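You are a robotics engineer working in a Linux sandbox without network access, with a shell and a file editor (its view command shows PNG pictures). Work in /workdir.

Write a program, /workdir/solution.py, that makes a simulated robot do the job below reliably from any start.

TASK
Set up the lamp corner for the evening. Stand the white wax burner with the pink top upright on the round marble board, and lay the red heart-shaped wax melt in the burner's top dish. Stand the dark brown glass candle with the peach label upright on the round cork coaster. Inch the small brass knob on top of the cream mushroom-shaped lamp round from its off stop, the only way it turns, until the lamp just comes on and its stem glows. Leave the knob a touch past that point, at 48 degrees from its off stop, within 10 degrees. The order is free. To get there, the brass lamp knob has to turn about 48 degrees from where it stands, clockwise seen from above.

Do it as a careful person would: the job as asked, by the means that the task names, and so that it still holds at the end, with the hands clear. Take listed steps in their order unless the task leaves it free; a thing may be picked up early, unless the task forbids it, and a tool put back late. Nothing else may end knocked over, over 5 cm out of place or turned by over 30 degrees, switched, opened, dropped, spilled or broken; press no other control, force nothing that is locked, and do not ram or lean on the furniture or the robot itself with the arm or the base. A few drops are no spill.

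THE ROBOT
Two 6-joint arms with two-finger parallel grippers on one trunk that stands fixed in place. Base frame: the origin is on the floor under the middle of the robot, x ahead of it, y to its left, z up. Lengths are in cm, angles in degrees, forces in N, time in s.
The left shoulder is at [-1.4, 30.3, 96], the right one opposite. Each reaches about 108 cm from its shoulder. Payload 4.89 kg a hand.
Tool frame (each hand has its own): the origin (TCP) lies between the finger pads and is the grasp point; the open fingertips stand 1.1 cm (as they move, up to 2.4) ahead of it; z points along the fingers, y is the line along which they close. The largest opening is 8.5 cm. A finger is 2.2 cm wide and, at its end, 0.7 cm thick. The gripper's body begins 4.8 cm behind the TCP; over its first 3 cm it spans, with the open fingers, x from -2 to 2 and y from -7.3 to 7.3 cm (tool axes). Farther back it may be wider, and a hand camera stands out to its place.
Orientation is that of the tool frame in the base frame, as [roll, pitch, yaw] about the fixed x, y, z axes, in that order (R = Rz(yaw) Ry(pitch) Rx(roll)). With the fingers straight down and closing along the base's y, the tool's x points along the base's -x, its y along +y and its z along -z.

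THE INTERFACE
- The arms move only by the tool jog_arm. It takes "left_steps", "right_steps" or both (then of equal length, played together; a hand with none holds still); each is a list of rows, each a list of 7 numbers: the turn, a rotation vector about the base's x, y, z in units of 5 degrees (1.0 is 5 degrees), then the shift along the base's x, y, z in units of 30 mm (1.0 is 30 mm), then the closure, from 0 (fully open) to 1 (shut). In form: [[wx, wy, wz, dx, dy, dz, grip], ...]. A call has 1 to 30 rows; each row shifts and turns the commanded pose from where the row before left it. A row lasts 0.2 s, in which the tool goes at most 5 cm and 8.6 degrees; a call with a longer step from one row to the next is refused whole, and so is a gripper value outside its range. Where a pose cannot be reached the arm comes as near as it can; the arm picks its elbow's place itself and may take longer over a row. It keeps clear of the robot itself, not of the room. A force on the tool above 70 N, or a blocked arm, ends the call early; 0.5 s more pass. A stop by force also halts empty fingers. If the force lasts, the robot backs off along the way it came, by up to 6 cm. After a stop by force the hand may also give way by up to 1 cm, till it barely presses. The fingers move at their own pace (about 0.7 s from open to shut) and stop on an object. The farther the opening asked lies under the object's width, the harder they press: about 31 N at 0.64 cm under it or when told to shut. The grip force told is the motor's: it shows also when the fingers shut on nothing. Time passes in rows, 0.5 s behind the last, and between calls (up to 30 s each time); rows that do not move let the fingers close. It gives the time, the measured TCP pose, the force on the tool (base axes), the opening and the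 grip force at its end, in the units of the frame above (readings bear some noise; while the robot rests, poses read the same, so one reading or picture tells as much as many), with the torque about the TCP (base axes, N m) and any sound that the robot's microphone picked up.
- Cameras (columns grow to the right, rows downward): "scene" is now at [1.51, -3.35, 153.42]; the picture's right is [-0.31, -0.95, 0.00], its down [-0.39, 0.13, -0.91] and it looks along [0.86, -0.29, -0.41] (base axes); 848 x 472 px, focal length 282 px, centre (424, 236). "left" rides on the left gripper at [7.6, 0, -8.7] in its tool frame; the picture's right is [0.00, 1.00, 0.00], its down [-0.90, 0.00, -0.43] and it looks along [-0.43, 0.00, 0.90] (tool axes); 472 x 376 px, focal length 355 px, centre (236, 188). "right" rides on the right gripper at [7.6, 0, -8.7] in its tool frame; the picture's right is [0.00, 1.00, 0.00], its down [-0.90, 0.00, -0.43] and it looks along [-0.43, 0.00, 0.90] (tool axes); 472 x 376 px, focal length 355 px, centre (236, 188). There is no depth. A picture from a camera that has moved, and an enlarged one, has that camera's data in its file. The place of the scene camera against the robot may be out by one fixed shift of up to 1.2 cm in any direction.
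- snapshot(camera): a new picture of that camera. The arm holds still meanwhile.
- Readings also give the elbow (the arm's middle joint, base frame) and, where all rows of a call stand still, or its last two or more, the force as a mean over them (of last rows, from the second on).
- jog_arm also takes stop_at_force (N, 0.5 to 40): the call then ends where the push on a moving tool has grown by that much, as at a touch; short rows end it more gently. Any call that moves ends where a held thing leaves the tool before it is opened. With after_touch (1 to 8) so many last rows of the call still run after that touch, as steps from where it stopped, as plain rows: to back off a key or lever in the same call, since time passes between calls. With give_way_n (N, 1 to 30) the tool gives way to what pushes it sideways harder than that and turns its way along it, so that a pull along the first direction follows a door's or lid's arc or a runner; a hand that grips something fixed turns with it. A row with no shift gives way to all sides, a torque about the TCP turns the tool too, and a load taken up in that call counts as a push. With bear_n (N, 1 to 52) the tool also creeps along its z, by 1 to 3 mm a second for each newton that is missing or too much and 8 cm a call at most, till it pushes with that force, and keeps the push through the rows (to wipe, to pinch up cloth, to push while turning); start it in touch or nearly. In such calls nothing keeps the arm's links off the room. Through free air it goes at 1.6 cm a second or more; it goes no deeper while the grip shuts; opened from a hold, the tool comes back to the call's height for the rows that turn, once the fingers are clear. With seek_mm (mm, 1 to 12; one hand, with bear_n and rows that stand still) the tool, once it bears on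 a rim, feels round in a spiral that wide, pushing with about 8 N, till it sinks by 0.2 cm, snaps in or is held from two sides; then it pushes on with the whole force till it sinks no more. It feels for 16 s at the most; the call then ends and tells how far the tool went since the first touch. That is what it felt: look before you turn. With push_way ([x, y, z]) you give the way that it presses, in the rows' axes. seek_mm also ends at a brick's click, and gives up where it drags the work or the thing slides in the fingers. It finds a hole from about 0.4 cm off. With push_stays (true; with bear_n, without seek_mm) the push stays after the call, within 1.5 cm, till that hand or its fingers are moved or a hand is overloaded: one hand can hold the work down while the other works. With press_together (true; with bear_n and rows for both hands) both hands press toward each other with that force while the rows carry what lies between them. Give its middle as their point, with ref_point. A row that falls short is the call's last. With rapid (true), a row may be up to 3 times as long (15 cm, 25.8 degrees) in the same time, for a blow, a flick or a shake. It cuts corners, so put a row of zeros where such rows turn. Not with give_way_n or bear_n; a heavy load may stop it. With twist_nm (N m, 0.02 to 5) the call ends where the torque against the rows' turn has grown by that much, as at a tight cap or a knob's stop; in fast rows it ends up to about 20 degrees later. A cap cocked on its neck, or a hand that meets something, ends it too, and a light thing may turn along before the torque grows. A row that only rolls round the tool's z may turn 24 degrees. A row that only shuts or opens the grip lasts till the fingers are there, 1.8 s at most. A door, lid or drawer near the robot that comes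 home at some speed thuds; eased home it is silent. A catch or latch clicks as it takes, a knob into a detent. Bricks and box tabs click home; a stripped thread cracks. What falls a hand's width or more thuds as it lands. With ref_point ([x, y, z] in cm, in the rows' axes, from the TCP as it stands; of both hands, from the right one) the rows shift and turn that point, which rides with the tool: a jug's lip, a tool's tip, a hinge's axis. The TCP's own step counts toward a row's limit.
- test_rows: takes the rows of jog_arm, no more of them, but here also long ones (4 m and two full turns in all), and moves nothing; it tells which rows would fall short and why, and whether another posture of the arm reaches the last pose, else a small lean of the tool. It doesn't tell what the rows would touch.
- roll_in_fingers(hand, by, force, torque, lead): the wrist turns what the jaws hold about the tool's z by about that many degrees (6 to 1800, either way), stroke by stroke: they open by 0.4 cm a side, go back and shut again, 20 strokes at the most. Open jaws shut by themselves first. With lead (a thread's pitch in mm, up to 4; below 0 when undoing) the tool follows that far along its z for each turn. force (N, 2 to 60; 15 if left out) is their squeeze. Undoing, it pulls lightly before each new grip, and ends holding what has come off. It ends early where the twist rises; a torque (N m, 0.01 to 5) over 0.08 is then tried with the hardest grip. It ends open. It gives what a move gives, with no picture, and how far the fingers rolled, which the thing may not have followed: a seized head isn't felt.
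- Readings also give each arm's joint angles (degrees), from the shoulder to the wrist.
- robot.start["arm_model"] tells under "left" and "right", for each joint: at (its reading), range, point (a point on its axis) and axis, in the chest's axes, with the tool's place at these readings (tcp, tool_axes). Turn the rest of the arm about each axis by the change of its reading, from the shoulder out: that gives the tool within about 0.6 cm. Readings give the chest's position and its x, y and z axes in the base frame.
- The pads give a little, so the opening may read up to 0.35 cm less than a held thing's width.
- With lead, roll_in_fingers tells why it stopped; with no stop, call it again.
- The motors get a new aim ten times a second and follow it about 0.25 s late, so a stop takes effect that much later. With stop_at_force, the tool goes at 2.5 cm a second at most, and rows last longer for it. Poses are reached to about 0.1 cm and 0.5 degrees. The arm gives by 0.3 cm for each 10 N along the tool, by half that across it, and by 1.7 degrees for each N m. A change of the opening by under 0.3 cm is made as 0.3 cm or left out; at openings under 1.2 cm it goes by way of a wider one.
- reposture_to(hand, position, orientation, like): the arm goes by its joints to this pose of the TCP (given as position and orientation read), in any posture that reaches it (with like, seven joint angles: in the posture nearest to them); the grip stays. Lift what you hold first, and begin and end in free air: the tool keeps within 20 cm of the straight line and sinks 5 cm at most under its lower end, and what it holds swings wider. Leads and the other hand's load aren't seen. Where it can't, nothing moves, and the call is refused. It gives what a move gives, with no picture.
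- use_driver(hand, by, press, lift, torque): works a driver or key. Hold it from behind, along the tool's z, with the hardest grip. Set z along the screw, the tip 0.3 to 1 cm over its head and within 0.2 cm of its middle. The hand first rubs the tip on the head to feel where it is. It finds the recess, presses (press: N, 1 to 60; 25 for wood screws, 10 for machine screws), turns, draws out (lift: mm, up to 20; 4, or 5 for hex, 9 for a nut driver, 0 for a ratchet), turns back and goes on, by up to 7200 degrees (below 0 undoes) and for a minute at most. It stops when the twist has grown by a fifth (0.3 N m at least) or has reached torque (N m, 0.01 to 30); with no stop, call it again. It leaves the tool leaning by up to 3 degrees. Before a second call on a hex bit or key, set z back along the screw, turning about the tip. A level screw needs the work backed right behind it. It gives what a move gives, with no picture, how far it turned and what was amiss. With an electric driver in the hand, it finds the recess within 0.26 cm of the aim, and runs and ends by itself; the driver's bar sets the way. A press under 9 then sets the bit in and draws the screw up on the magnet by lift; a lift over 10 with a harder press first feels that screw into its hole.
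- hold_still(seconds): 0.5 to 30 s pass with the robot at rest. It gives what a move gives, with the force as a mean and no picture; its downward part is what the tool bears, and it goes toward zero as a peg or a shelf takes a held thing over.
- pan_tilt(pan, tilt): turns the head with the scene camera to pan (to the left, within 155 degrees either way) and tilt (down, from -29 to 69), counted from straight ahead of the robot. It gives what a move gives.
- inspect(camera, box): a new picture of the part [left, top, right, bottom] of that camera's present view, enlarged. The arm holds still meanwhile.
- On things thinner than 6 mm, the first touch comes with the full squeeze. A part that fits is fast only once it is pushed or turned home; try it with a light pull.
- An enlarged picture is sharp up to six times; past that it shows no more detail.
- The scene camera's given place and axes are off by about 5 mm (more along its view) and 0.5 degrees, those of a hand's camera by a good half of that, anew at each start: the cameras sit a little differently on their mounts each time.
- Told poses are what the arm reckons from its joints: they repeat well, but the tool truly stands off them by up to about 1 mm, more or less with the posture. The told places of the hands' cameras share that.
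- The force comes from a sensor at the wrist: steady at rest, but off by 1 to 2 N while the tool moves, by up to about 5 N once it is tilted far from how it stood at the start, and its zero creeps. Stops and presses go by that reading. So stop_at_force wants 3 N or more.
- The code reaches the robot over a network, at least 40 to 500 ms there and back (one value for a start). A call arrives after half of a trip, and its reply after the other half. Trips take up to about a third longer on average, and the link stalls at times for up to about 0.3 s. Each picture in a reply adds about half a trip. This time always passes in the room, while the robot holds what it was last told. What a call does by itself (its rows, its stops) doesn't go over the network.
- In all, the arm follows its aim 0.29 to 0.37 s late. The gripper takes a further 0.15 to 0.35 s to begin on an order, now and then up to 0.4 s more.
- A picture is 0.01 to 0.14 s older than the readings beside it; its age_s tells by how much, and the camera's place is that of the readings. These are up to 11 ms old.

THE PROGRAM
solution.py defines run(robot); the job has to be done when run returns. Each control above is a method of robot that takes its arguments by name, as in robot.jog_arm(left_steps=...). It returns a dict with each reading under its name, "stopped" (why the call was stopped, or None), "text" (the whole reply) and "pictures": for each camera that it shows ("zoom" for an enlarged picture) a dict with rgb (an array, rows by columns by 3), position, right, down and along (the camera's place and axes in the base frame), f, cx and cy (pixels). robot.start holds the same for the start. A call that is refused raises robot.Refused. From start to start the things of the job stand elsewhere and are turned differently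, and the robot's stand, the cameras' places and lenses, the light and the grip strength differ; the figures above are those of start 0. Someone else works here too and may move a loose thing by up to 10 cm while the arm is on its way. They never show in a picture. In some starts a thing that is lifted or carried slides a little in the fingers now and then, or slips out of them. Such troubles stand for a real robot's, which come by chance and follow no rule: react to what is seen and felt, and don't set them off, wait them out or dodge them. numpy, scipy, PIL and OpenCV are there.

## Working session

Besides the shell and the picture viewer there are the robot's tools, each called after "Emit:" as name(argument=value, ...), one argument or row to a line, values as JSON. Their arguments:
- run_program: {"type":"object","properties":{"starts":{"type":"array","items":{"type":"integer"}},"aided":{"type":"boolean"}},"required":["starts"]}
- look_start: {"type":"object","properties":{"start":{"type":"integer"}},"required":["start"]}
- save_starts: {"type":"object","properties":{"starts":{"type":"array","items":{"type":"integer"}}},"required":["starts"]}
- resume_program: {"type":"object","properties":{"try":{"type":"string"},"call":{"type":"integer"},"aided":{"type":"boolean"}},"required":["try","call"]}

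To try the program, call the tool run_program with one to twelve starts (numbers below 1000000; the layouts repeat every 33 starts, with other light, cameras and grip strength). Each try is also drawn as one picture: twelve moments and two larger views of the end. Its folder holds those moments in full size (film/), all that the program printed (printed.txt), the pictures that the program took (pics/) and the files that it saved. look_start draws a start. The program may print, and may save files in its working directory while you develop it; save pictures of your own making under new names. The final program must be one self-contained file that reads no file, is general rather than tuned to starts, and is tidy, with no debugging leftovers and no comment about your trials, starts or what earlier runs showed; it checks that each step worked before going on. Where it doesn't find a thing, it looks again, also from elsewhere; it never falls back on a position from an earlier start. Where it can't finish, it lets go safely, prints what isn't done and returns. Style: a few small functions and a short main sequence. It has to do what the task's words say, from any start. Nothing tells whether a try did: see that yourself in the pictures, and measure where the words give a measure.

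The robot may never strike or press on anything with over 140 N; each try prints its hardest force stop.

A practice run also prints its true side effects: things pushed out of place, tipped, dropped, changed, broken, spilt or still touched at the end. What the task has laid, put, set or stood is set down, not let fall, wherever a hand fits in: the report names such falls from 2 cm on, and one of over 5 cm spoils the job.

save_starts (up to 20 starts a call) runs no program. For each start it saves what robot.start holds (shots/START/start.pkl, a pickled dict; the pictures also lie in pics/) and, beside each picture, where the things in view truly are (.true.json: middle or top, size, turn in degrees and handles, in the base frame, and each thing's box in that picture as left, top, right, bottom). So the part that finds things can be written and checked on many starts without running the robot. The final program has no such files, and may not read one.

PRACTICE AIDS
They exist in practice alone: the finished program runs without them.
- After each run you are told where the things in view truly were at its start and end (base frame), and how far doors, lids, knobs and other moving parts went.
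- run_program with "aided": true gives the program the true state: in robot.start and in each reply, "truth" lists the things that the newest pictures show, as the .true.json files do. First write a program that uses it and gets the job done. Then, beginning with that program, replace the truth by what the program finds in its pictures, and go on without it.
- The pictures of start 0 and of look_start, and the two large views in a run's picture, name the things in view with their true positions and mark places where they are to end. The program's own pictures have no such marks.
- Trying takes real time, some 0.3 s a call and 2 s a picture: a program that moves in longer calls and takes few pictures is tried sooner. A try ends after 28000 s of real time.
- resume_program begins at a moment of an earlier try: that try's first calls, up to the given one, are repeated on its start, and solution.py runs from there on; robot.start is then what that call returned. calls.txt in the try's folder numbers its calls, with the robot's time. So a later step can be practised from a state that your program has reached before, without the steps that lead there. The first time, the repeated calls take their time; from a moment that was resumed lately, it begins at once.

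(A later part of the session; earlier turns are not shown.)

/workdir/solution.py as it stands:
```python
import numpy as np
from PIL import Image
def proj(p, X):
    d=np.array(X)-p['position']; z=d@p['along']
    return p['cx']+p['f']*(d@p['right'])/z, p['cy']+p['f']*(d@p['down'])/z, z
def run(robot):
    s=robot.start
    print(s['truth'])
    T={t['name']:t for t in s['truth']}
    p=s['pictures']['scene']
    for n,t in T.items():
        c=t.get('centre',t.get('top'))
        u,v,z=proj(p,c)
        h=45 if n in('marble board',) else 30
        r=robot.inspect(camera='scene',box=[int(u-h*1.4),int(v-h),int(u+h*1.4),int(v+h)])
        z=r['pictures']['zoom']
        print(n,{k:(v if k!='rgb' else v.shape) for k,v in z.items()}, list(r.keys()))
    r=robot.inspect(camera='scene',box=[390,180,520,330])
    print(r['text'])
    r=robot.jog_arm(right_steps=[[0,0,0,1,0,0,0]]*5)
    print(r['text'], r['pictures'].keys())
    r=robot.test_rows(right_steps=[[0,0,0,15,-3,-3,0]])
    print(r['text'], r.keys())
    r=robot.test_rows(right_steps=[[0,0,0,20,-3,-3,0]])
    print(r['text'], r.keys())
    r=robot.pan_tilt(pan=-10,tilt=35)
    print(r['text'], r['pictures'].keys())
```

View /workdir/my/z.png

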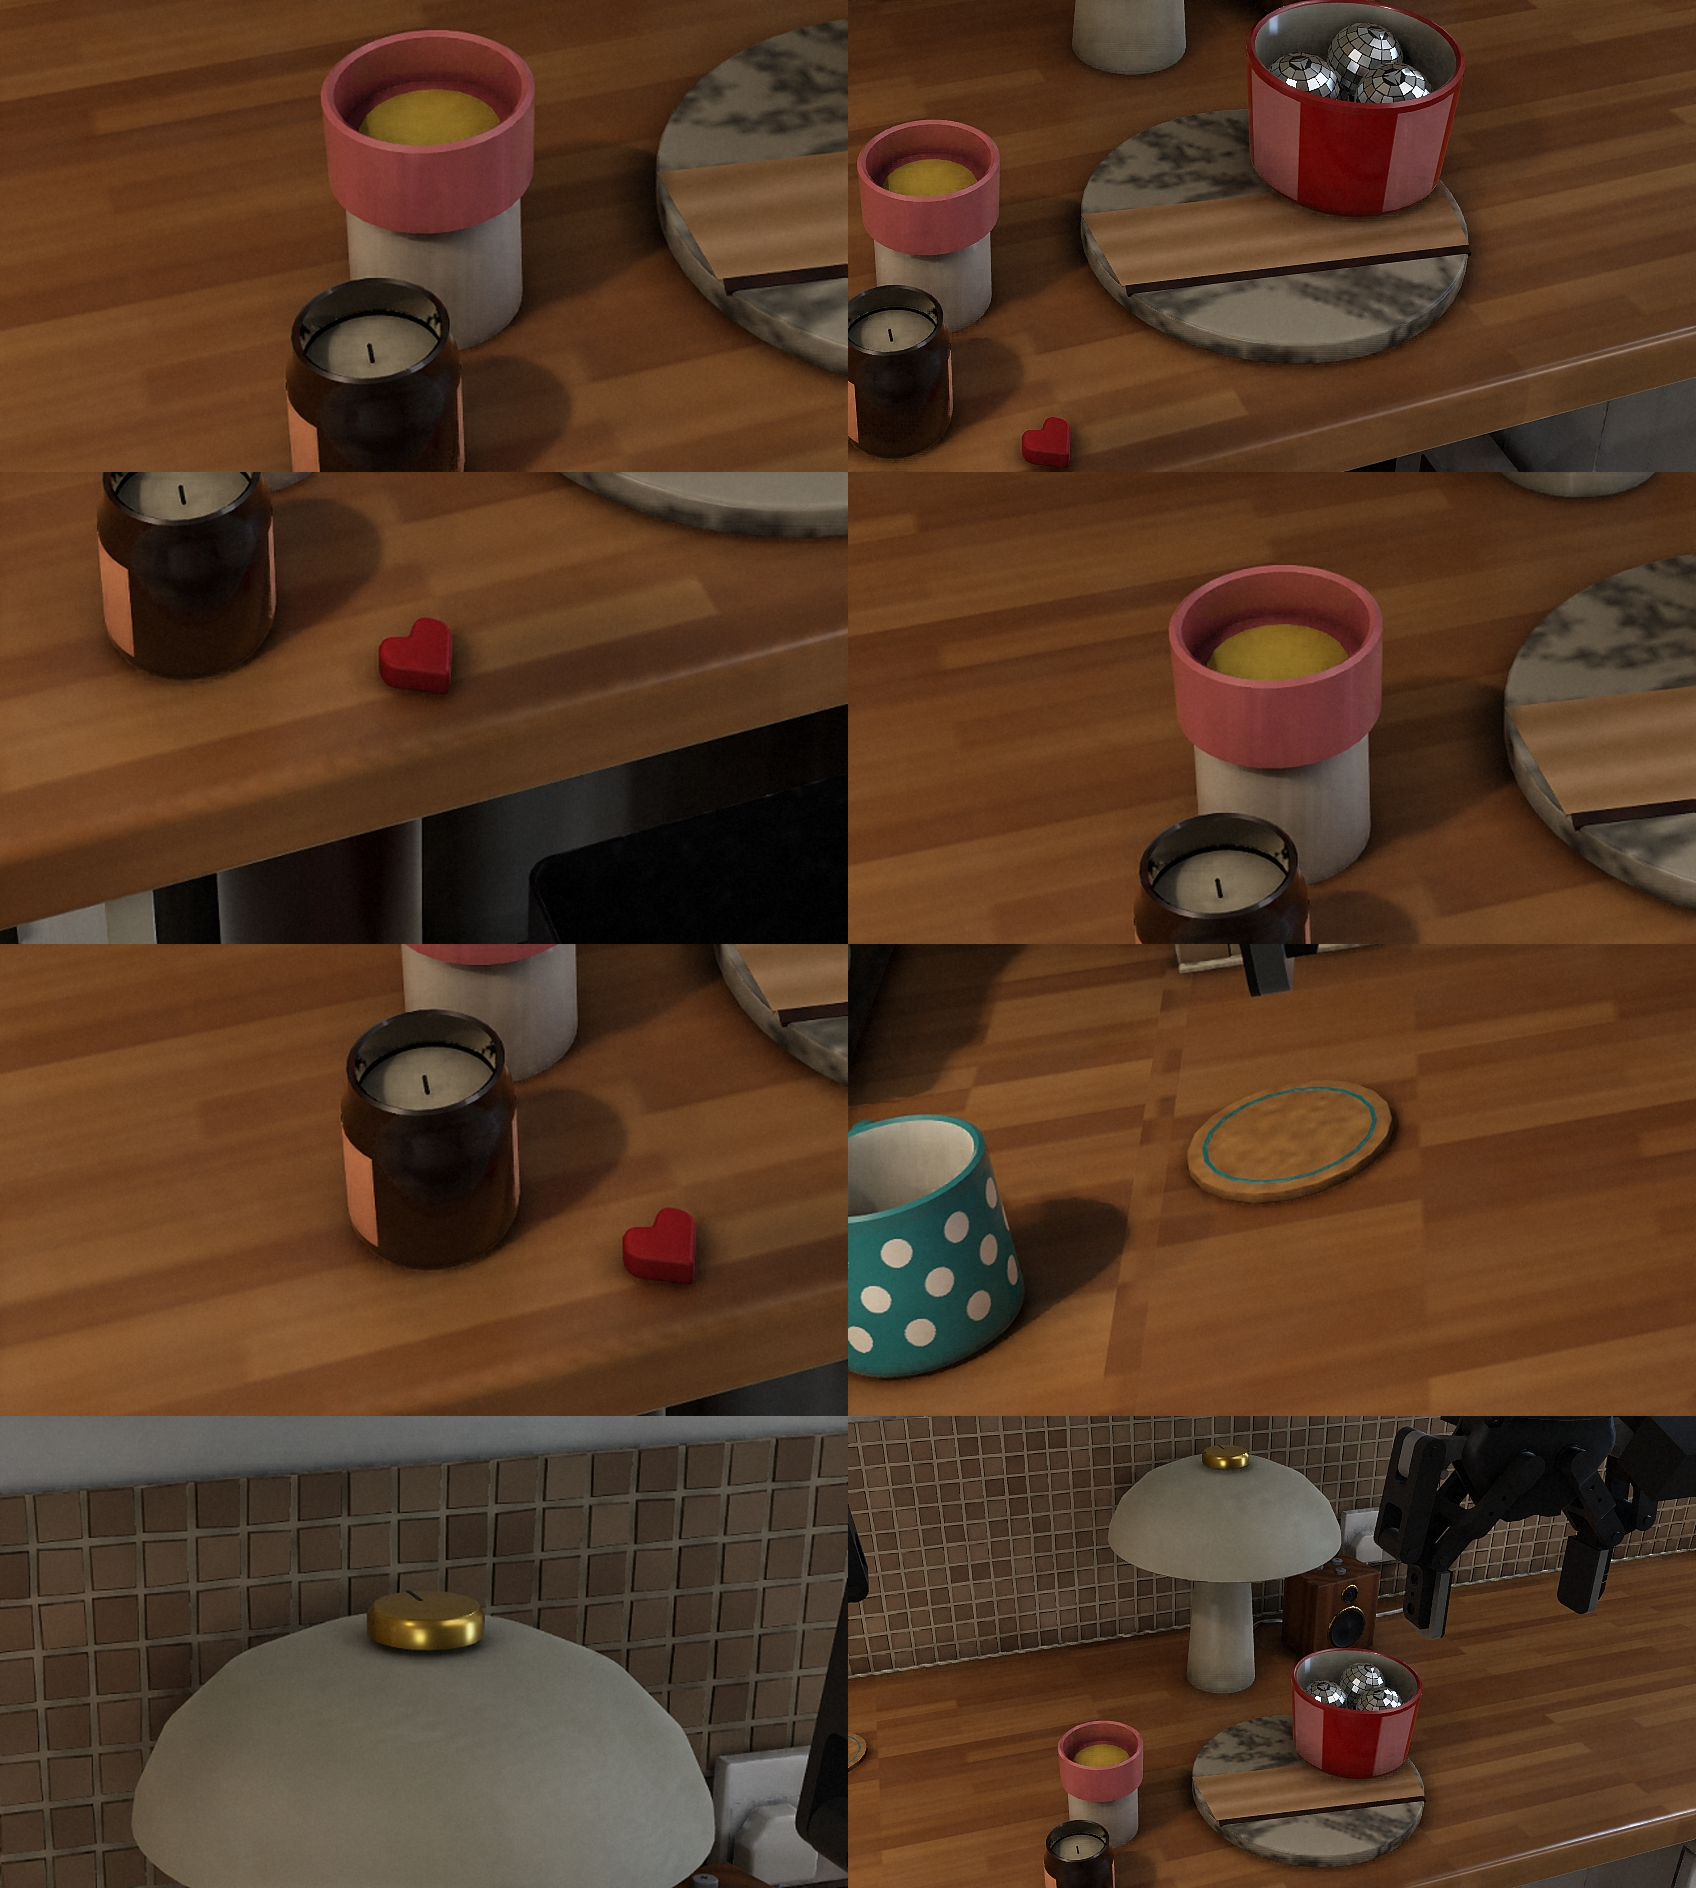

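```bash
cd /workdir; mkdir -p dev; cat > dev/base.py <<'E'
import numpy as np, cv2, pickle
from scipy.spatial.transform import Rotation as Rot
def rot(axis, deg):
    return Rot.from_rotvec(np.radians(deg)*np.array(axis,float)).as_matrix()
X,Y,Z=np.eye(3)
def attitude(heading,tilt,spin=0):
    return rot(Z,heading)@rot(Y,-tilt)@np.diag([-1.,1,-1])@rot(Z,spin)
def proj(p, P):
    d=np.asarray(P,float)-p['position']; z=d@p['along']
    return np.stack([p['cx']+p['f']*(d@p['right'])/z, p['cy']+p['f']*(d@p['down'])/z],-1)
class Arm:
    def __init__(s,robot,side):
        s.robot=robot; s.side=side; s.r=robot.start; s.grip=0.0
    @property
    def p(s): return np.array(s.r[s.side+'_position'])
    @property
    def R(s): return Rot.from_euler('xyz',s.r[s.side+'_orientation'],degrees=True).as_matrix()
    def get(s,k): return np.array(s.r[s.side+'_'+k])
    def jog(s,rows,**kw):
        for i in range(0,len(rows),30):
            s.r=s.robot.jog_arm(**{s.side+'_steps':[list(map(float,r)) for r in rows[i:i+30]]},**kw)
            if s.r['stopped']:
                print('STOP',s.r['stopped']); break
        return s.r
    def go(s,p,R=None,step=3.0,turn=7,**kw):
        R=s.R if R is None else R
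        d=np.array(p)-s.p; w=Rot.from_matrix(R@s.R.T).as_rotvec(degrees=True)
        n=int(max(1,np.ceil(np.linalg.norm(d)/step),np.ceil(np.linalg.norm(w)/turn)))
        return s.jog([[*(w/n/5),*(d/n/3),s.grip]]*n,**kw)
    def jaw(s,w):
        s.grip=float(np.clip(1-w/8.5,0,1)); return s.jog([[0]*6+[s.grip]])
    def show(s,t=''):
        print(t,'t',s.r['time'],s.p,s.get('orientation'),'F',s.get('force'),'T',s.get('ft_torque'),'open',s.get('opening'),s.get('grasp_force'),'q',s.get('joint angles'))
def zoom(robot,cam,p,P,half):
    u,v=proj(p,P); h=half*p['f']/((np.array(P)-p['position'])@p['along'])
    H,W=p['rgb'].shape[:2]; w=h*W/H
    return robot.inspect(camera=cam,box=[int(max(0,u-w)),int(max(0,v-h)),int(min(W,u+w)),int(min(H,v+h))])
E
cat > dev/e1.py <<'E'
def run(robot):
    T={t['name']:t for t in robot.start['truth']}
    a=Arm(robot,'right'); l=Arm(robot,'left')
    l.go([35,40,125]); l.show()
    b=np.array(T['wax burner']['centre'])
    a.go([b[0],b[1],113],attitude(0,0)); a.show()
    r=robot.snapshot(camera='right'); print(r['text'])
    r=robot.snapshot(camera='scene'); sp=r['pictures']['scene']
    zoom(robot,'scene',sp,a.p+[0,0,5],14)
    a.go([b[0],b[1],113],attitude(-100,0)); a.show()
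    robot.snapshot(camera='right')
    zoom(robot,'scene',sp,a.p+[0,0,5],14)
    a.go([66,-40,125],attitude(0,0)); a.show()
    robot.snapshot(camera='right')
    a.go([62,-20,112],attitude(0,0)); a.show()
    robot.snapshot(camera='right')
    a.go([55,-25,100],attitude(0,40)); a.show()
    robot.snapshot(camera='right')
    a.go([60,-35,125],attitude(0,0)); a.show()
    a.go([60,-35,125],attitude(0,0,-80)); a.show()
    a.go([60,-35,125],attitude(0,0,-160)); a.show()
    a.go([75,-45,135],attitude(20,55,180)); a.show()
    robot.snapshot(camera='right')
    zoom(robot,'scene',sp,a.p+[-5,0,5],16)
E
cat dev/base.py dev/e1.py > solution.py
python3 - <<'E'
import sys; sys.path.insert(0,'/workdir/dev')
from base import *
s=pickle.load(open('/workdir/shots/0/start.pkl','rb'))
def fk(m,q):
    R=np.eye(3); t=np.zeros(3)
    for a,p,d in zip(m['axis'],m['point'],np.array(q)-m['at']):
        if not any(a): continue
        r=rot(a,d); p=np.array(p); t=t+R@(p-r@p); R=R@r
    return R@m['tcp']+t+[0,0,96], R@np.array(m['tool_axes']).T
from scipy.optimize import least_squares
def ik(m,p,R,q):
    def f(x):
        P,Q=fk(m,np.insert(x,2,0)); return np.r_[P-p,Rot.from_matrix(Q@R.T).as_rotvec()*30]
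    o=least_squares(f,np.delete(q,2)); return np.insert(o.x,2,0),np.abs(o.fun).max()
m=s['arm_model']['right']
q=np.array(m['at'])
for p,R in [([60,-35,125],attitude(0,0)),([60,-35,125],attitude(0,0,-80)),([60,-35,125],attitude(0,0,-160)),([75,-45,135],attitude(20,55,180))]:
    q,e=ik(m,p,R,q); print(q.round(1),e)
q=np.array(m['at'])
for p,R in [([60,-35,125],attitude(0,0)),([60,-35,125],attitude(0,0,80)),([60,-35,125],attitude(0,0,160)),([75,-45,135],attitude(20,55,180))]:
    q,e=ik(m,p,R,q); print(q.round(1),e)
for x in (99.3,104.3):
  for tilt in (55,65,75):
    for h in (0,5,10,20,30,40,50):
        qq,e=ik(m,[x,-42.2,123],attitude(h,tilt,180),q); print(x,tilt,h,qq.round(0),round(e,2))
E
```

```text
[-6.9  7.   0.  66.7 73.7 90.  -6.9] 2.1316282072803006e-14
[ -6.9   7.    0.   66.7  73.7  90.  -86.9] 1.4210854715202004e-14
[  -6.9    7.     0.    66.7   73.7   90.  -166.9] 2.842170943040401e-14
[ -26.1    4.5    0.    80.4  129.6   53.8 -210.8] 5.242881684353051e-10
[-6.9  7.   0.  66.7 73.7 90.  -6.9] 2.1316282072803006e-14
[-6.9  7.   0.  66.7 73.7 90.  73.1] 2.842170943040401e-14
[ -6.9   7.    0.   66.7  73.7  90.  153.1] 2.842170943040401e-14
[-26.1   4.5   0.   80.4 129.6  53.8 149.2] 5.684341886080801e-13
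99.3 55 0 [-11.  40.   0.  50. 144.  81. 174.] 0.0
99.3 55 5 [-12.  40.   0.  50. 144.  76. 170.] 0.0
99.3 55 10 [-13.  40.   0.  49. 142.  71. 166.] 0.0
99.3 55 20 [-16.  41.   0.  47. 137.  61. 158.] 0.0
99.3 55 30 [-18.  44.   0.  42. 129.  53. 148.] 0.0
99.3 55 40 [-19.  47.   0.  34. 117.  45. 136.] 0.0
99.3 55 50 [-20.  54.   0.  18.  98.  40. 122.] 0.0
99.3 65 0 [-11.  39.   0.  58. 162.  80. 175.] 0.0
99.3 65 5 [-12.  39.   0.  58. 161.  74. 172.] 0.0
99.3 65 10 [-14.  40.   0.  57. 160.  68. 169.] 0.0
99.3 65 20 [-17.  41.   0.  54. 155.  57. 163.] 0.0
99.3 65 30 [-19.  43.   0.  50. 148.  47. 154.] 0.0
99.3 65 40 [-21.  46.   0.  43. 136.  38. 143.] 0.0
99.3 65 50 [-22.  50.   0.  33. 118.  31. 128.] 0.0
99.3 75 0 [-11.  41.   0.  62. 177.  79. 177.] 0.0
99.3 75 5 [-13.  41.   0.  62. 177.  73. 175.] 0.0
99.3 75 10 [-14.  41.   0.  61. 176.  66. 173.] 0.0
99.3 75 20 [-17.  43.   0.  58. 172.  54. 169.] 0.0
99.3 75 30 [-20.  45.   0.  53. 166.  43. 163.] 0.0
99.3 75 40 [-21.  48.   0.  47. 156.  32. 155.] 0.0
99.3 75 50 [-23.  52.   0.  39. 139.  23. 140.] 0.0
104.3 55 0 [-10.  50.   0.  31. 136.  82. 174.] 0.0
104.3 55 5 [-11.  50.   0.  31. 136.  77. 171.] 0.0
104.3 55 10 [-12.  51.   0.  30. 134.  72. 167.] 0.0
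104.3 55 20 [-15.  53.   0.  26. 128.  62. 158.] 0.0
104.3 55 30 [-17.  58.   0.  16. 118.  54. 149.] 0.0
104.3 55 40 [-18.  65.   0.   0. 104.  46. 138.] 0.65
104.3 55 50 [-19.  65.   0.   0.  97.  40. 127.] 1.96
104.3 65 0 [-10.  48.   0.  42. 155.  81. 176.] 0.0
104.3 65 5 [-12.  48.   0.  42. 154.  75. 173.] 0.0
104.3 65 10 [-13.  49.   0.  41. 153.  69. 170.] 0.0
104.3 65 20 [-16.  50.   0.  37. 148.  58. 163.] 0.0
104.3 65 30 [-18.  54.   0.  31. 140.  48. 155.] 0.0
104.3 65 40 [-19.  59.   0.  19. 126.  39. 145.] 0.0
104.3 65 50 [-20.  68.   0.   0. 105.  31. 132.] 0.79
104.3 75 0 [-10.  49.   0.  47. 171.  80. 177.] 0.0
104.3 75 5 [-12.  49.   0.  47. 170.  74. 175.] 0.0
104.3 75 10 [-13.  50.   0.  46. 169.  67. 174.] 0.0
104.3 75 20 [-16.  52.   0.  42. 165.  55. 169.] 0.0
104.3 75 30 [-18.  55.   0.  35. 158.  44. 164.] 0.0
104.3 75 40 [-20.  60.   0.  25. 147.  33. 156.] 0.0
104.3 75 50 [-21.  72.   0.   0. 122.  24. 143.] 0.11
```

```bash
cd /workdir; sed -i 's/0,0,-80/0,0,80/; s/0,0,-160/0,0,160/' dev/e1.py; cat >> dev/e1.py <<'E'
    k=np.array([99.3,-42.2,123.]); R=attitude(25,68,180)
    a.go(k-R[:,2]*9+[0,0,2],R); a.show()
    r=robot.snapshot(camera='right')
    zoom(robot,'right',r['pictures']['right'],k,4)
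    zoom(robot,'scene',sp,k,14)
E
cat dev/base.py dev/e1.py > solution.py
cat > dev/sheet.py <<'E'
import sys,glob
from PIL import Image, ImageDraw
def sheet(fs,out,W=1700,scale=1):
    ims=[Image.open(f).convert('RGB') for f in fs]
    ims=[i.resize((int(i.width*scale),int(i.height*scale)),Image.LANCZOS) for i in ims]
    x=y=h=0; pos=[]
    for i in ims:
        if x+i.width>W: x=0;y+=h;h=0
        pos.append((x,y)); x+=i.width; h=max(h,i.height)
    S=Image.new('RGB',(W,y+h)); d=ImageDraw.Draw(S)
    for i,p,f in zip(ims,pos,fs): S.paste(i,p); d.text((p[0]+3,p[1]+3),'/'.join(f.split('/')[-3:]).replace('/pics',''),fill=(0,255,0))
    S.save(out)
if __name__=='__main__':
    sheet(sys.argv[3:],sys.argv[1],scale=float(sys.argv[2]))
E
```

```text
(no output)
```

Emit:
run_program(
  starts=[0],
  aided=true,
)

```text
start 0: the program ran to its end; ended at 34 s after 24 calls; force stops 0; side effects: none; picture: runs/003_start0/film.png
truly, at the start (base frame, cm): wax burner middle [73.8, -19.4, 96.3], turned 86.0 degrees; marble board top [73.2, -42.5, 92.6], turned -180.0 degrees; wax melt middle [59.0, -22.4, 91.6], turned -69.0 degrees; wax burner dish top [73.8, -19.4, 99.4], turned 86.0 degrees; jar candle middle [64.3, -14.8, 94.6], turned 93.0 degrees; cork coaster middle [96.3, 8.8, 91.3], turned -1.0 degrees; brass lamp knob middle [99.3, -42.2, 122.2], turned to 0.0 degrees (shut 0.0, open 90.0)
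truly, at the end (base frame, cm): wax burner middle [73.8, -19.4, 96.3], turned 86.0 degrees; marble board top [73.2, -42.5, 92.6], turned -180.0 degrees; wax melt middle [59.0, -22.4, 91.6], turned -69.0 degrees; wax burner dish top [73.8, -19.4, 99.4], turned 86.0 degrees; jar candle middle [64.3, -14.8, 94.6], turned 93.0 degrees; cork coaster middle [96.3, 8.8, 91.3], turned -1.0 degrees; brass lamp knob middle [99.3, -42.2, 122.2], turned to 0.0 degrees (shut 0.0, open 90.0); mushroom lamp middle [99.3, -42.2, 106.1], turned -90.0 degrees; volume down button middle [104.4, -58.6, 103.2], slid to -0.0 (shut 0.0, open 0.3); speaker play button middle [101.8, -60.8, 103.2], slid to -0.0 (shut 0.0, open 0.3); mirror ball middle [79.5, -52.4, 99.0], turned 167.0 degrees; volume up button middle [105.0, -62.0, 103.2], slid to -0.0 (shut 0.0, open 0.3); mirror ball middle [77.2, -46.2, 99.0], turned 171.0 degrees; mirror ball middle [73.4, -51.1, 99.5], turned 177.0 degrees; striped pot middle [76.8, -49.8, 97.2], turned -118.0 degrees; wooden speaker middle [103.5, -60.5, 96.9], turned -80.0 degrees
truly, parts that move: brass lamp knob turns from 0 (shut) to 90 (open) degrees: 0 at the start, 0 to 0 on the way, 0 at the end; speaker play button slides from 0 (shut) to 3 (open) mm: -0 at the start, -0 to -0 on the way, -0 at the end; volume up button slides from 0 (shut) to 3 (open) mm: -0 at the start, -0 to -0 on the way, -0 at the end; left socket switch turns from -10 (shut) to 10 (open) degrees: 10 at the start, 10 to 10 on the way, 10 at the end; right socket switch turns from -10 (shut) to 10 (open) degrees: 10 at the start, 10 to 10 on the way, 10 at the end; volume down button slides from 0 (shut) to 3 (open) mm: -0 at the start, -0 to -0 on the way, -0 at the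 end
 t 3.1 [ 34.96  40.04 125.07] [-1.798e+02  1.000e-01  1.800e+02] F [ 0.1 -0.2  0. ] T [ 0.03 -0.01 -0.03] open 8.51 0.0 q [-23.9 -28.3   0.   94.5  66.1  89.8 -23.9]
 t 7.0 [ 73.75 -19.38 113.01] [-1.8e+02 -1.0e-01 -1.8e+02] F [ 0.1 -0.3  0.6] T [0.02 0.   0.02] open 8.51 0.1 q [ 7.7 30.   0.  53.6 83.5 90.   7.6]
taken
 t 10.9 [ 73.76 -19.37 112.98] [-179.9    0.    79.8] F [ 0.1 -0.5 -0.5] T [ 0.09 -0.01  0.03] open 8.51 0.0 q [  7.7  30.    0.   53.5  83.4  90.  107.8]
 t 14.8 [ 65.92 -40.08 124.95] [ 1.798e+02  1.000e-01 -1.798e+02] F [0.4 0.2 0.3] T [-0.04  0.03  0.01] open 8.51 0.1 q [-11.2  15.2   0.   56.8  72.   89.8 -11.4]
 t 17.4 [ 61.98 -19.98 112.06] [-179.9    0.  -179.8] F [-0.2 -0.7  0.6] T [ 0.11 -0.04  0.03] open 8.51 0.1 q [ 8.6 12.9  0.  78.8 91.7 90.1  8.4]
 t 19.4 [ 55.03 -25.01  99.96] [-179.8   40.2 -179.9] F [ 2.7 -1.5  1.1] T [0.18 0.36 0.22] open 8.51 0.1 q [  6.1  -2.1   0.  134.5 172.4  94.1   4.6]
 t 22.2 [ 59.97 -34.99 124.97] [-1.800e+02  1.000e-01  1.797e+02] F [ 0.1 -0.3 -0.2] T [0.04 0.01 0.01] open 8.51 0.1 q [-6.9  6.8  0.  66.9 73.9 90.  -6.6]
 t 25.3 [ 60.   -35.01 124.92] [-1.80e+02 -1.00e-01  9.98e+01] F [-0.4 -0.9  0. ] T [ 0.14 -0.06  0.01] open 8.51 0.0 q [-6.9  6.9  0.  66.9 73.8 89.9 73.3]
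 t 28.3 [ 60.01 -34.98 125.12] [-1.799e+02 -1.000e-01  2.010e+01] F [ 0.  -1.1  0.4] T [0.15 0.01 0.02] open 8.51 0.1 q [ -6.9   6.9   0.   66.6  73.6  89.9 153. ]
 t 30.9 [ 74.97 -45.05 134.95] [179.5 -54.9  20.2] F [ 2.1 -1.8  0.4] T [0.12 0.22 0.38] open 8.51 0.0 q [-26.1   4.5   0.   80.5 129.8  54.2 149.1]
 t 33.3 [ 91.77 -45.72 128.31] [179.9 -68.   25. ] F [ 1.9 -2.5  1.4] T [0.07 0.26 0.5 ] open 8.51 0.0 q [-23.   29.9   0.   65.9 154.8  46.5 157.4]
```

```bash
cd /workdir; ls runs/003_start0/pics/*.png; python3 dev/sheet.py my/z.png 1.18 $(ls runs/003_start0/pics/*_right.png | tail -n +2); python3 dev/sheet.py my/z2.png 1 $(ls runs/003_start0/pics/*_zoom.png)
```

```text
runs/003_start0/pics/000_left.png
runs/003_start0/pics/000_right.png
runs/003_start0/pics/000_scene.png
runs/003_start0/pics/004_right.png
runs/003_start0/pics/005_scene.png
runs/003_start0/pics/006_zoom.png
runs/003_start0/pics/008_right.png
runs/003_start0/pics/009_zoom.png
runs/003_start0/pics/012_right.png
runs/003_start0/pics/014_right.png
runs/003_start0/pics/016_right.png
runs/003_start0/pics/023_right.png
runs/003_start0/pics/024_zoom.png
runs/003_start0/pics/026_right.png
runs/003_start0/pics/028_zoom.png
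runs/003_start0/pics/029_zoom.png
```

View /workdir/my/z.png

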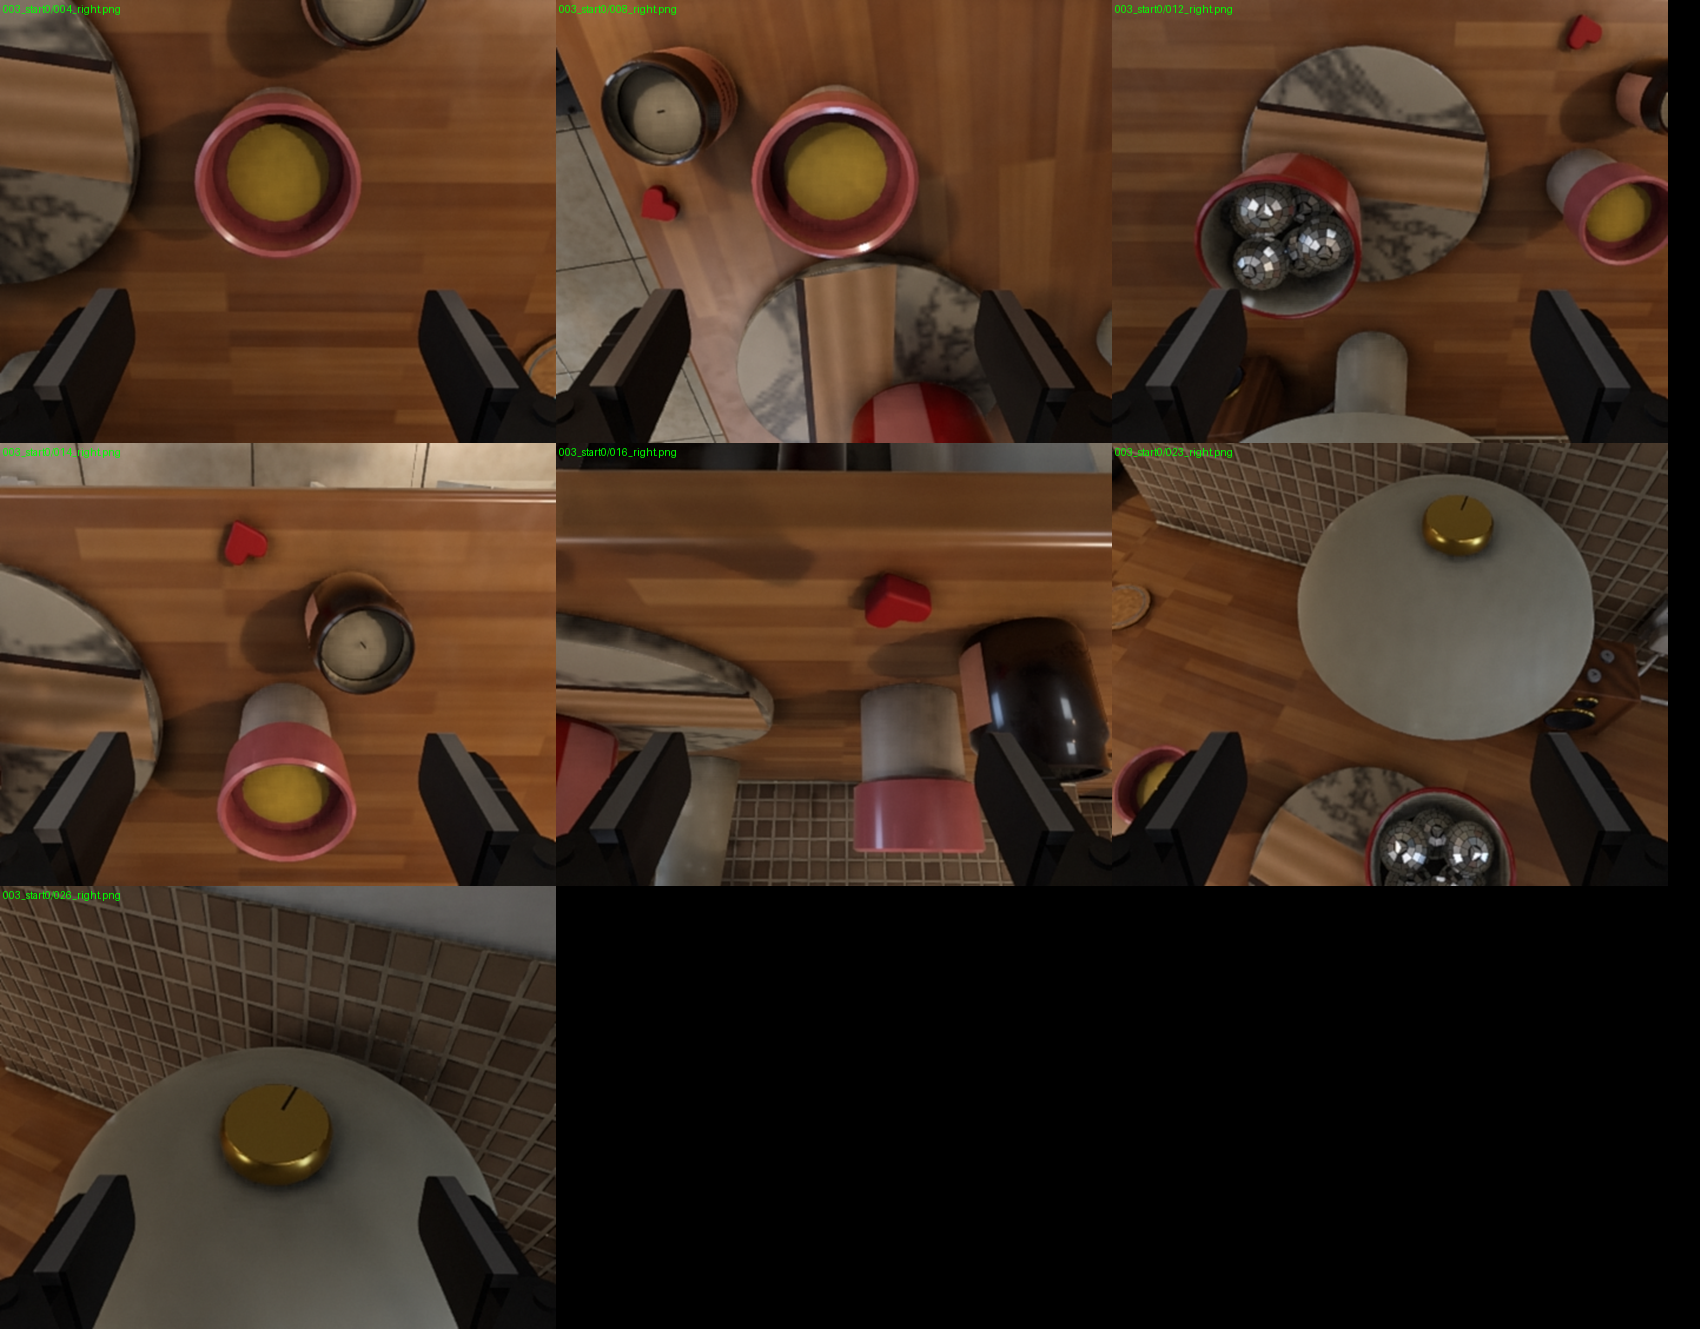

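View /workdir/my/z2.png

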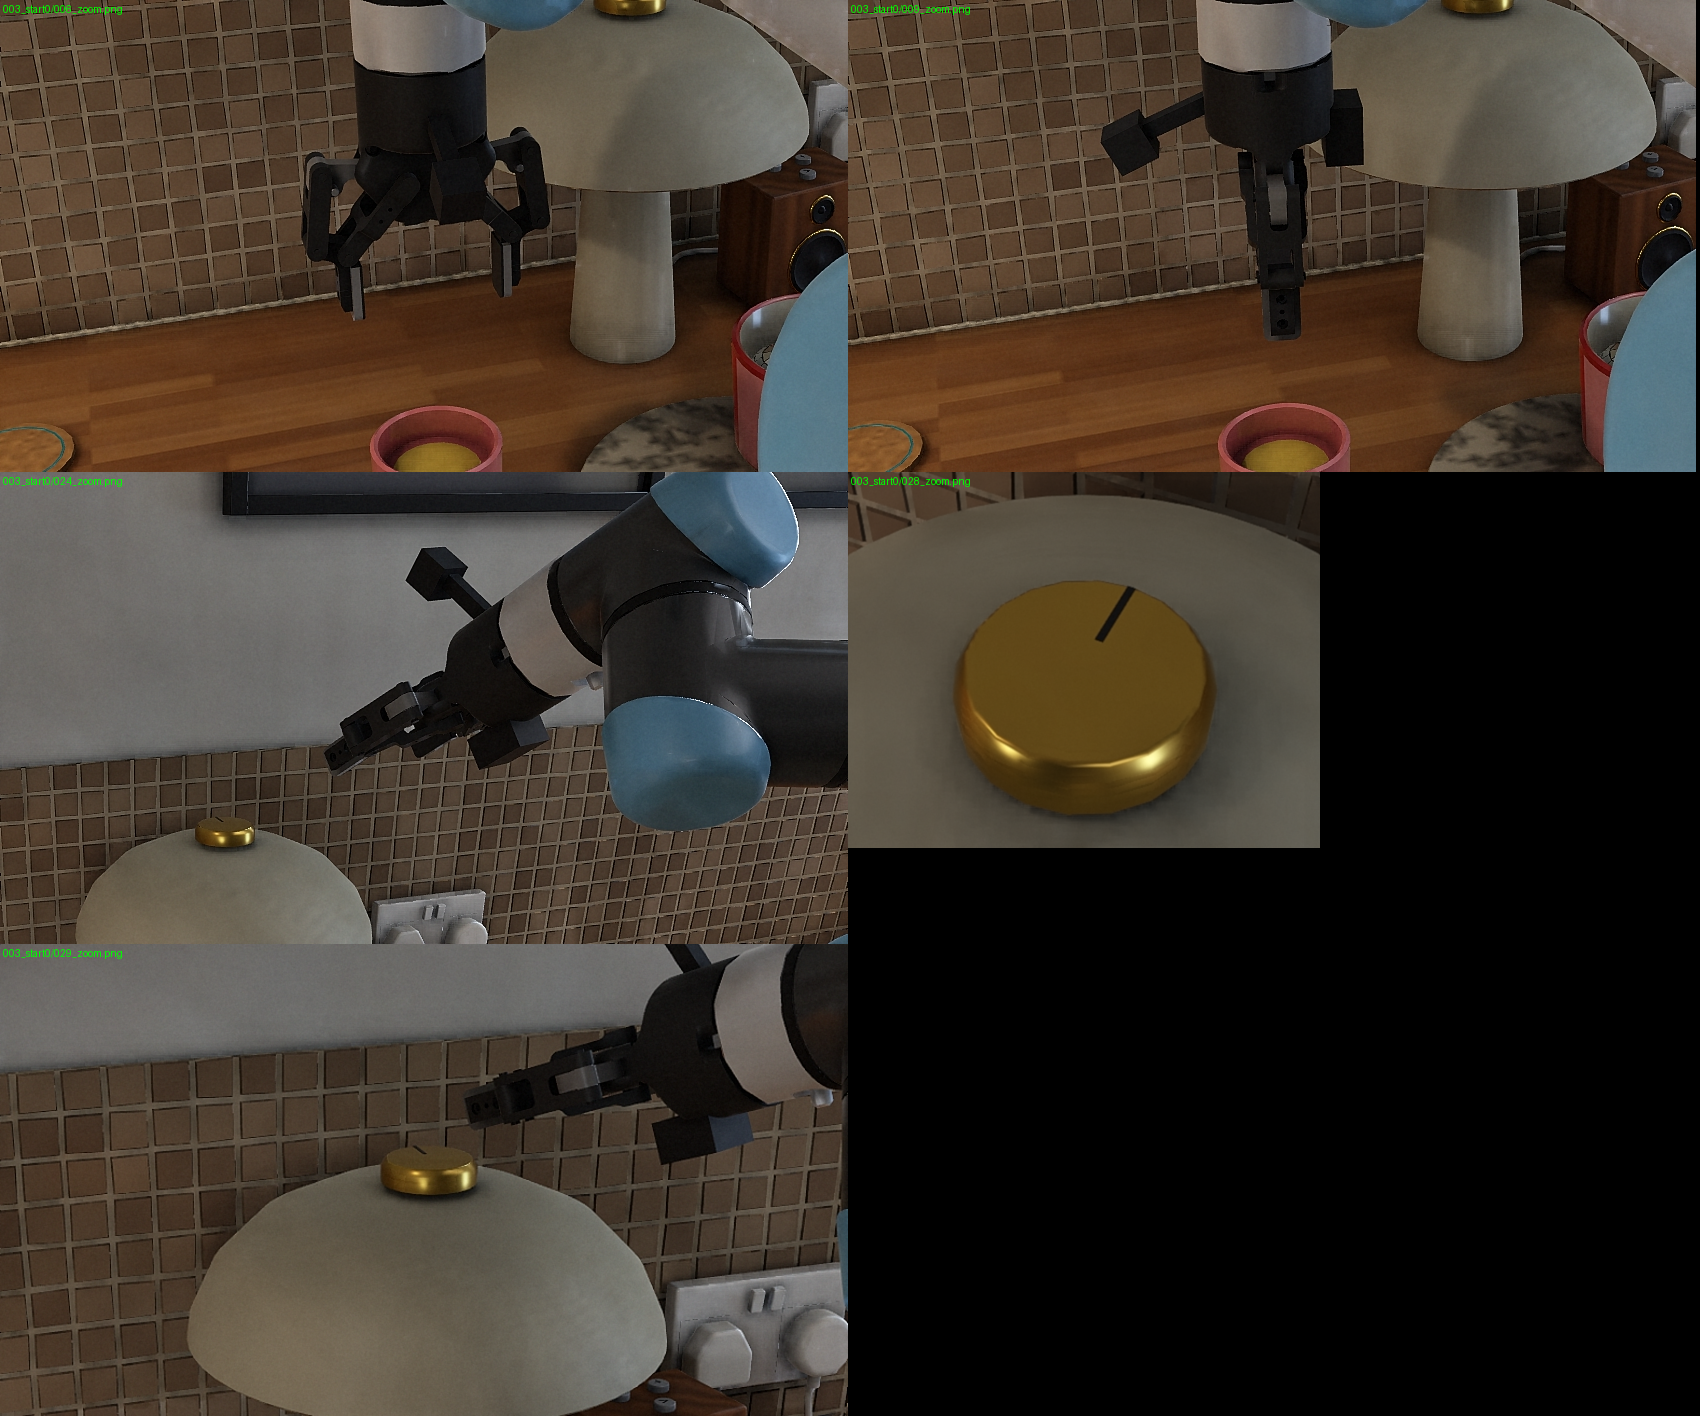

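```bash
cd /workdir; cat runs/003_start0/pics/004_right.json; cat > dev/tools.py <<'E'
import json, numpy as np, cv2, sys
from PIL import Image
sys.path.insert(0,'/workdir/dev')
from base import *
def load(f):
    p=json.load(open(f[:-4]+'.json'))
    p={k:(np.array(v) if isinstance(v,list) else v) for k,v in p.items()}
    p['rgb']=np.array(Image.open(f).convert('RGB')); return p
def rect(p,o,u,v,half,n=560):
    s=np.linspace(-half,half,n); P=np.array(o,float)+s[None,:,None]*np.array(u)+s[:,None,None]*np.array(v)
    uv=proj(p,P).astype(np.float32)-0.5
    im=cv2.remap(p['rgb'],uv[...,0],uv[...,1],cv2.INTER_CUBIC)
    im=(255*(im/255.)**0.7).astype(np.uint8)
    for k in range(-int(half),int(half)+1):
        x=int(round((k+half)/(2*half)*(n-1))); c=(0,255,0) if k%5==0 else (0,160,255)
        cv2.line(im,(x,n//2-6),(x,n//2+6),c,1); cv2.line(im,(n//2-6,x),(n//2+6,x),c,1)
        cv2.line(im,(x,0),(x,8),c,1); cv2.line(im,(0,x),(8,x),c,1)
    return im
def top(p,o,half,n=560): return rect(p,o,-Y,-X,half,n)
def side(p,o,half,n=560):
    d=np.array(o)-p['position']; d[2]=0; d/=np.linalg.norm(d)
    return rect(p,o,np.cross(d,Z),-Z,half,n)
def grid(ims,out,c=3):
    while len(ims)%c: ims.append(ims[0]*0)
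    Image.fromarray(np.vstack([np.hstack(ims[i:i+c]) for i in range(0,len(ims),c)])).save(out)
E
python3 - <<'E'
import sys; sys.path.insert(0,'/workdir/dev')
from tools import *
L=lambda n:load(f'/workdir/runs/003_start0/pics/{n}.png')
L2=lambda n:load(f'/workdir/runs/002_start0/pics/{n}.png')
grid([top(L('004_right'),[73.8,-19.4,101.5],5),top(L('004_right'),[73.8,-19.4,99.4],5),side(L('016_right'),[73.8,-19.4,96],7),
top(L('014_right'),[64.3,-14.8,98.2],4),top(L('014_right'),[59,-22.4,92.2],3),top(L('012_right'),[73.2,-42.5,92.6],16),
top(L('012_right'),[76.8,-49.8,101.8],10),top(L('028_zoom'),[99.3,-42.2,123],4),side(L('029_zoom'),[99.3,-42.2,114],15),
top(L2('006_zoom'),[96.3,8.8,91.6],6),side(L2('007_zoom'),[99.3,-42.2,122],5),rect(L('009_zoom'),[73.76,-19.37,121],[-0.177,-0.984,0],-Z,12)],'/workdir/my/z.png')
E
```

```text
{"position": [66.11, -19.37, 121.56], "right": [0.0007, 1.0, 0.0002], "down": [0.903, -0.0008, 0.4296], "along": [0.4296, -0.0001, -0.903], "f": 355.2, "cx": 236.0, "cy": 188.0, "age_s": 0.091}
```

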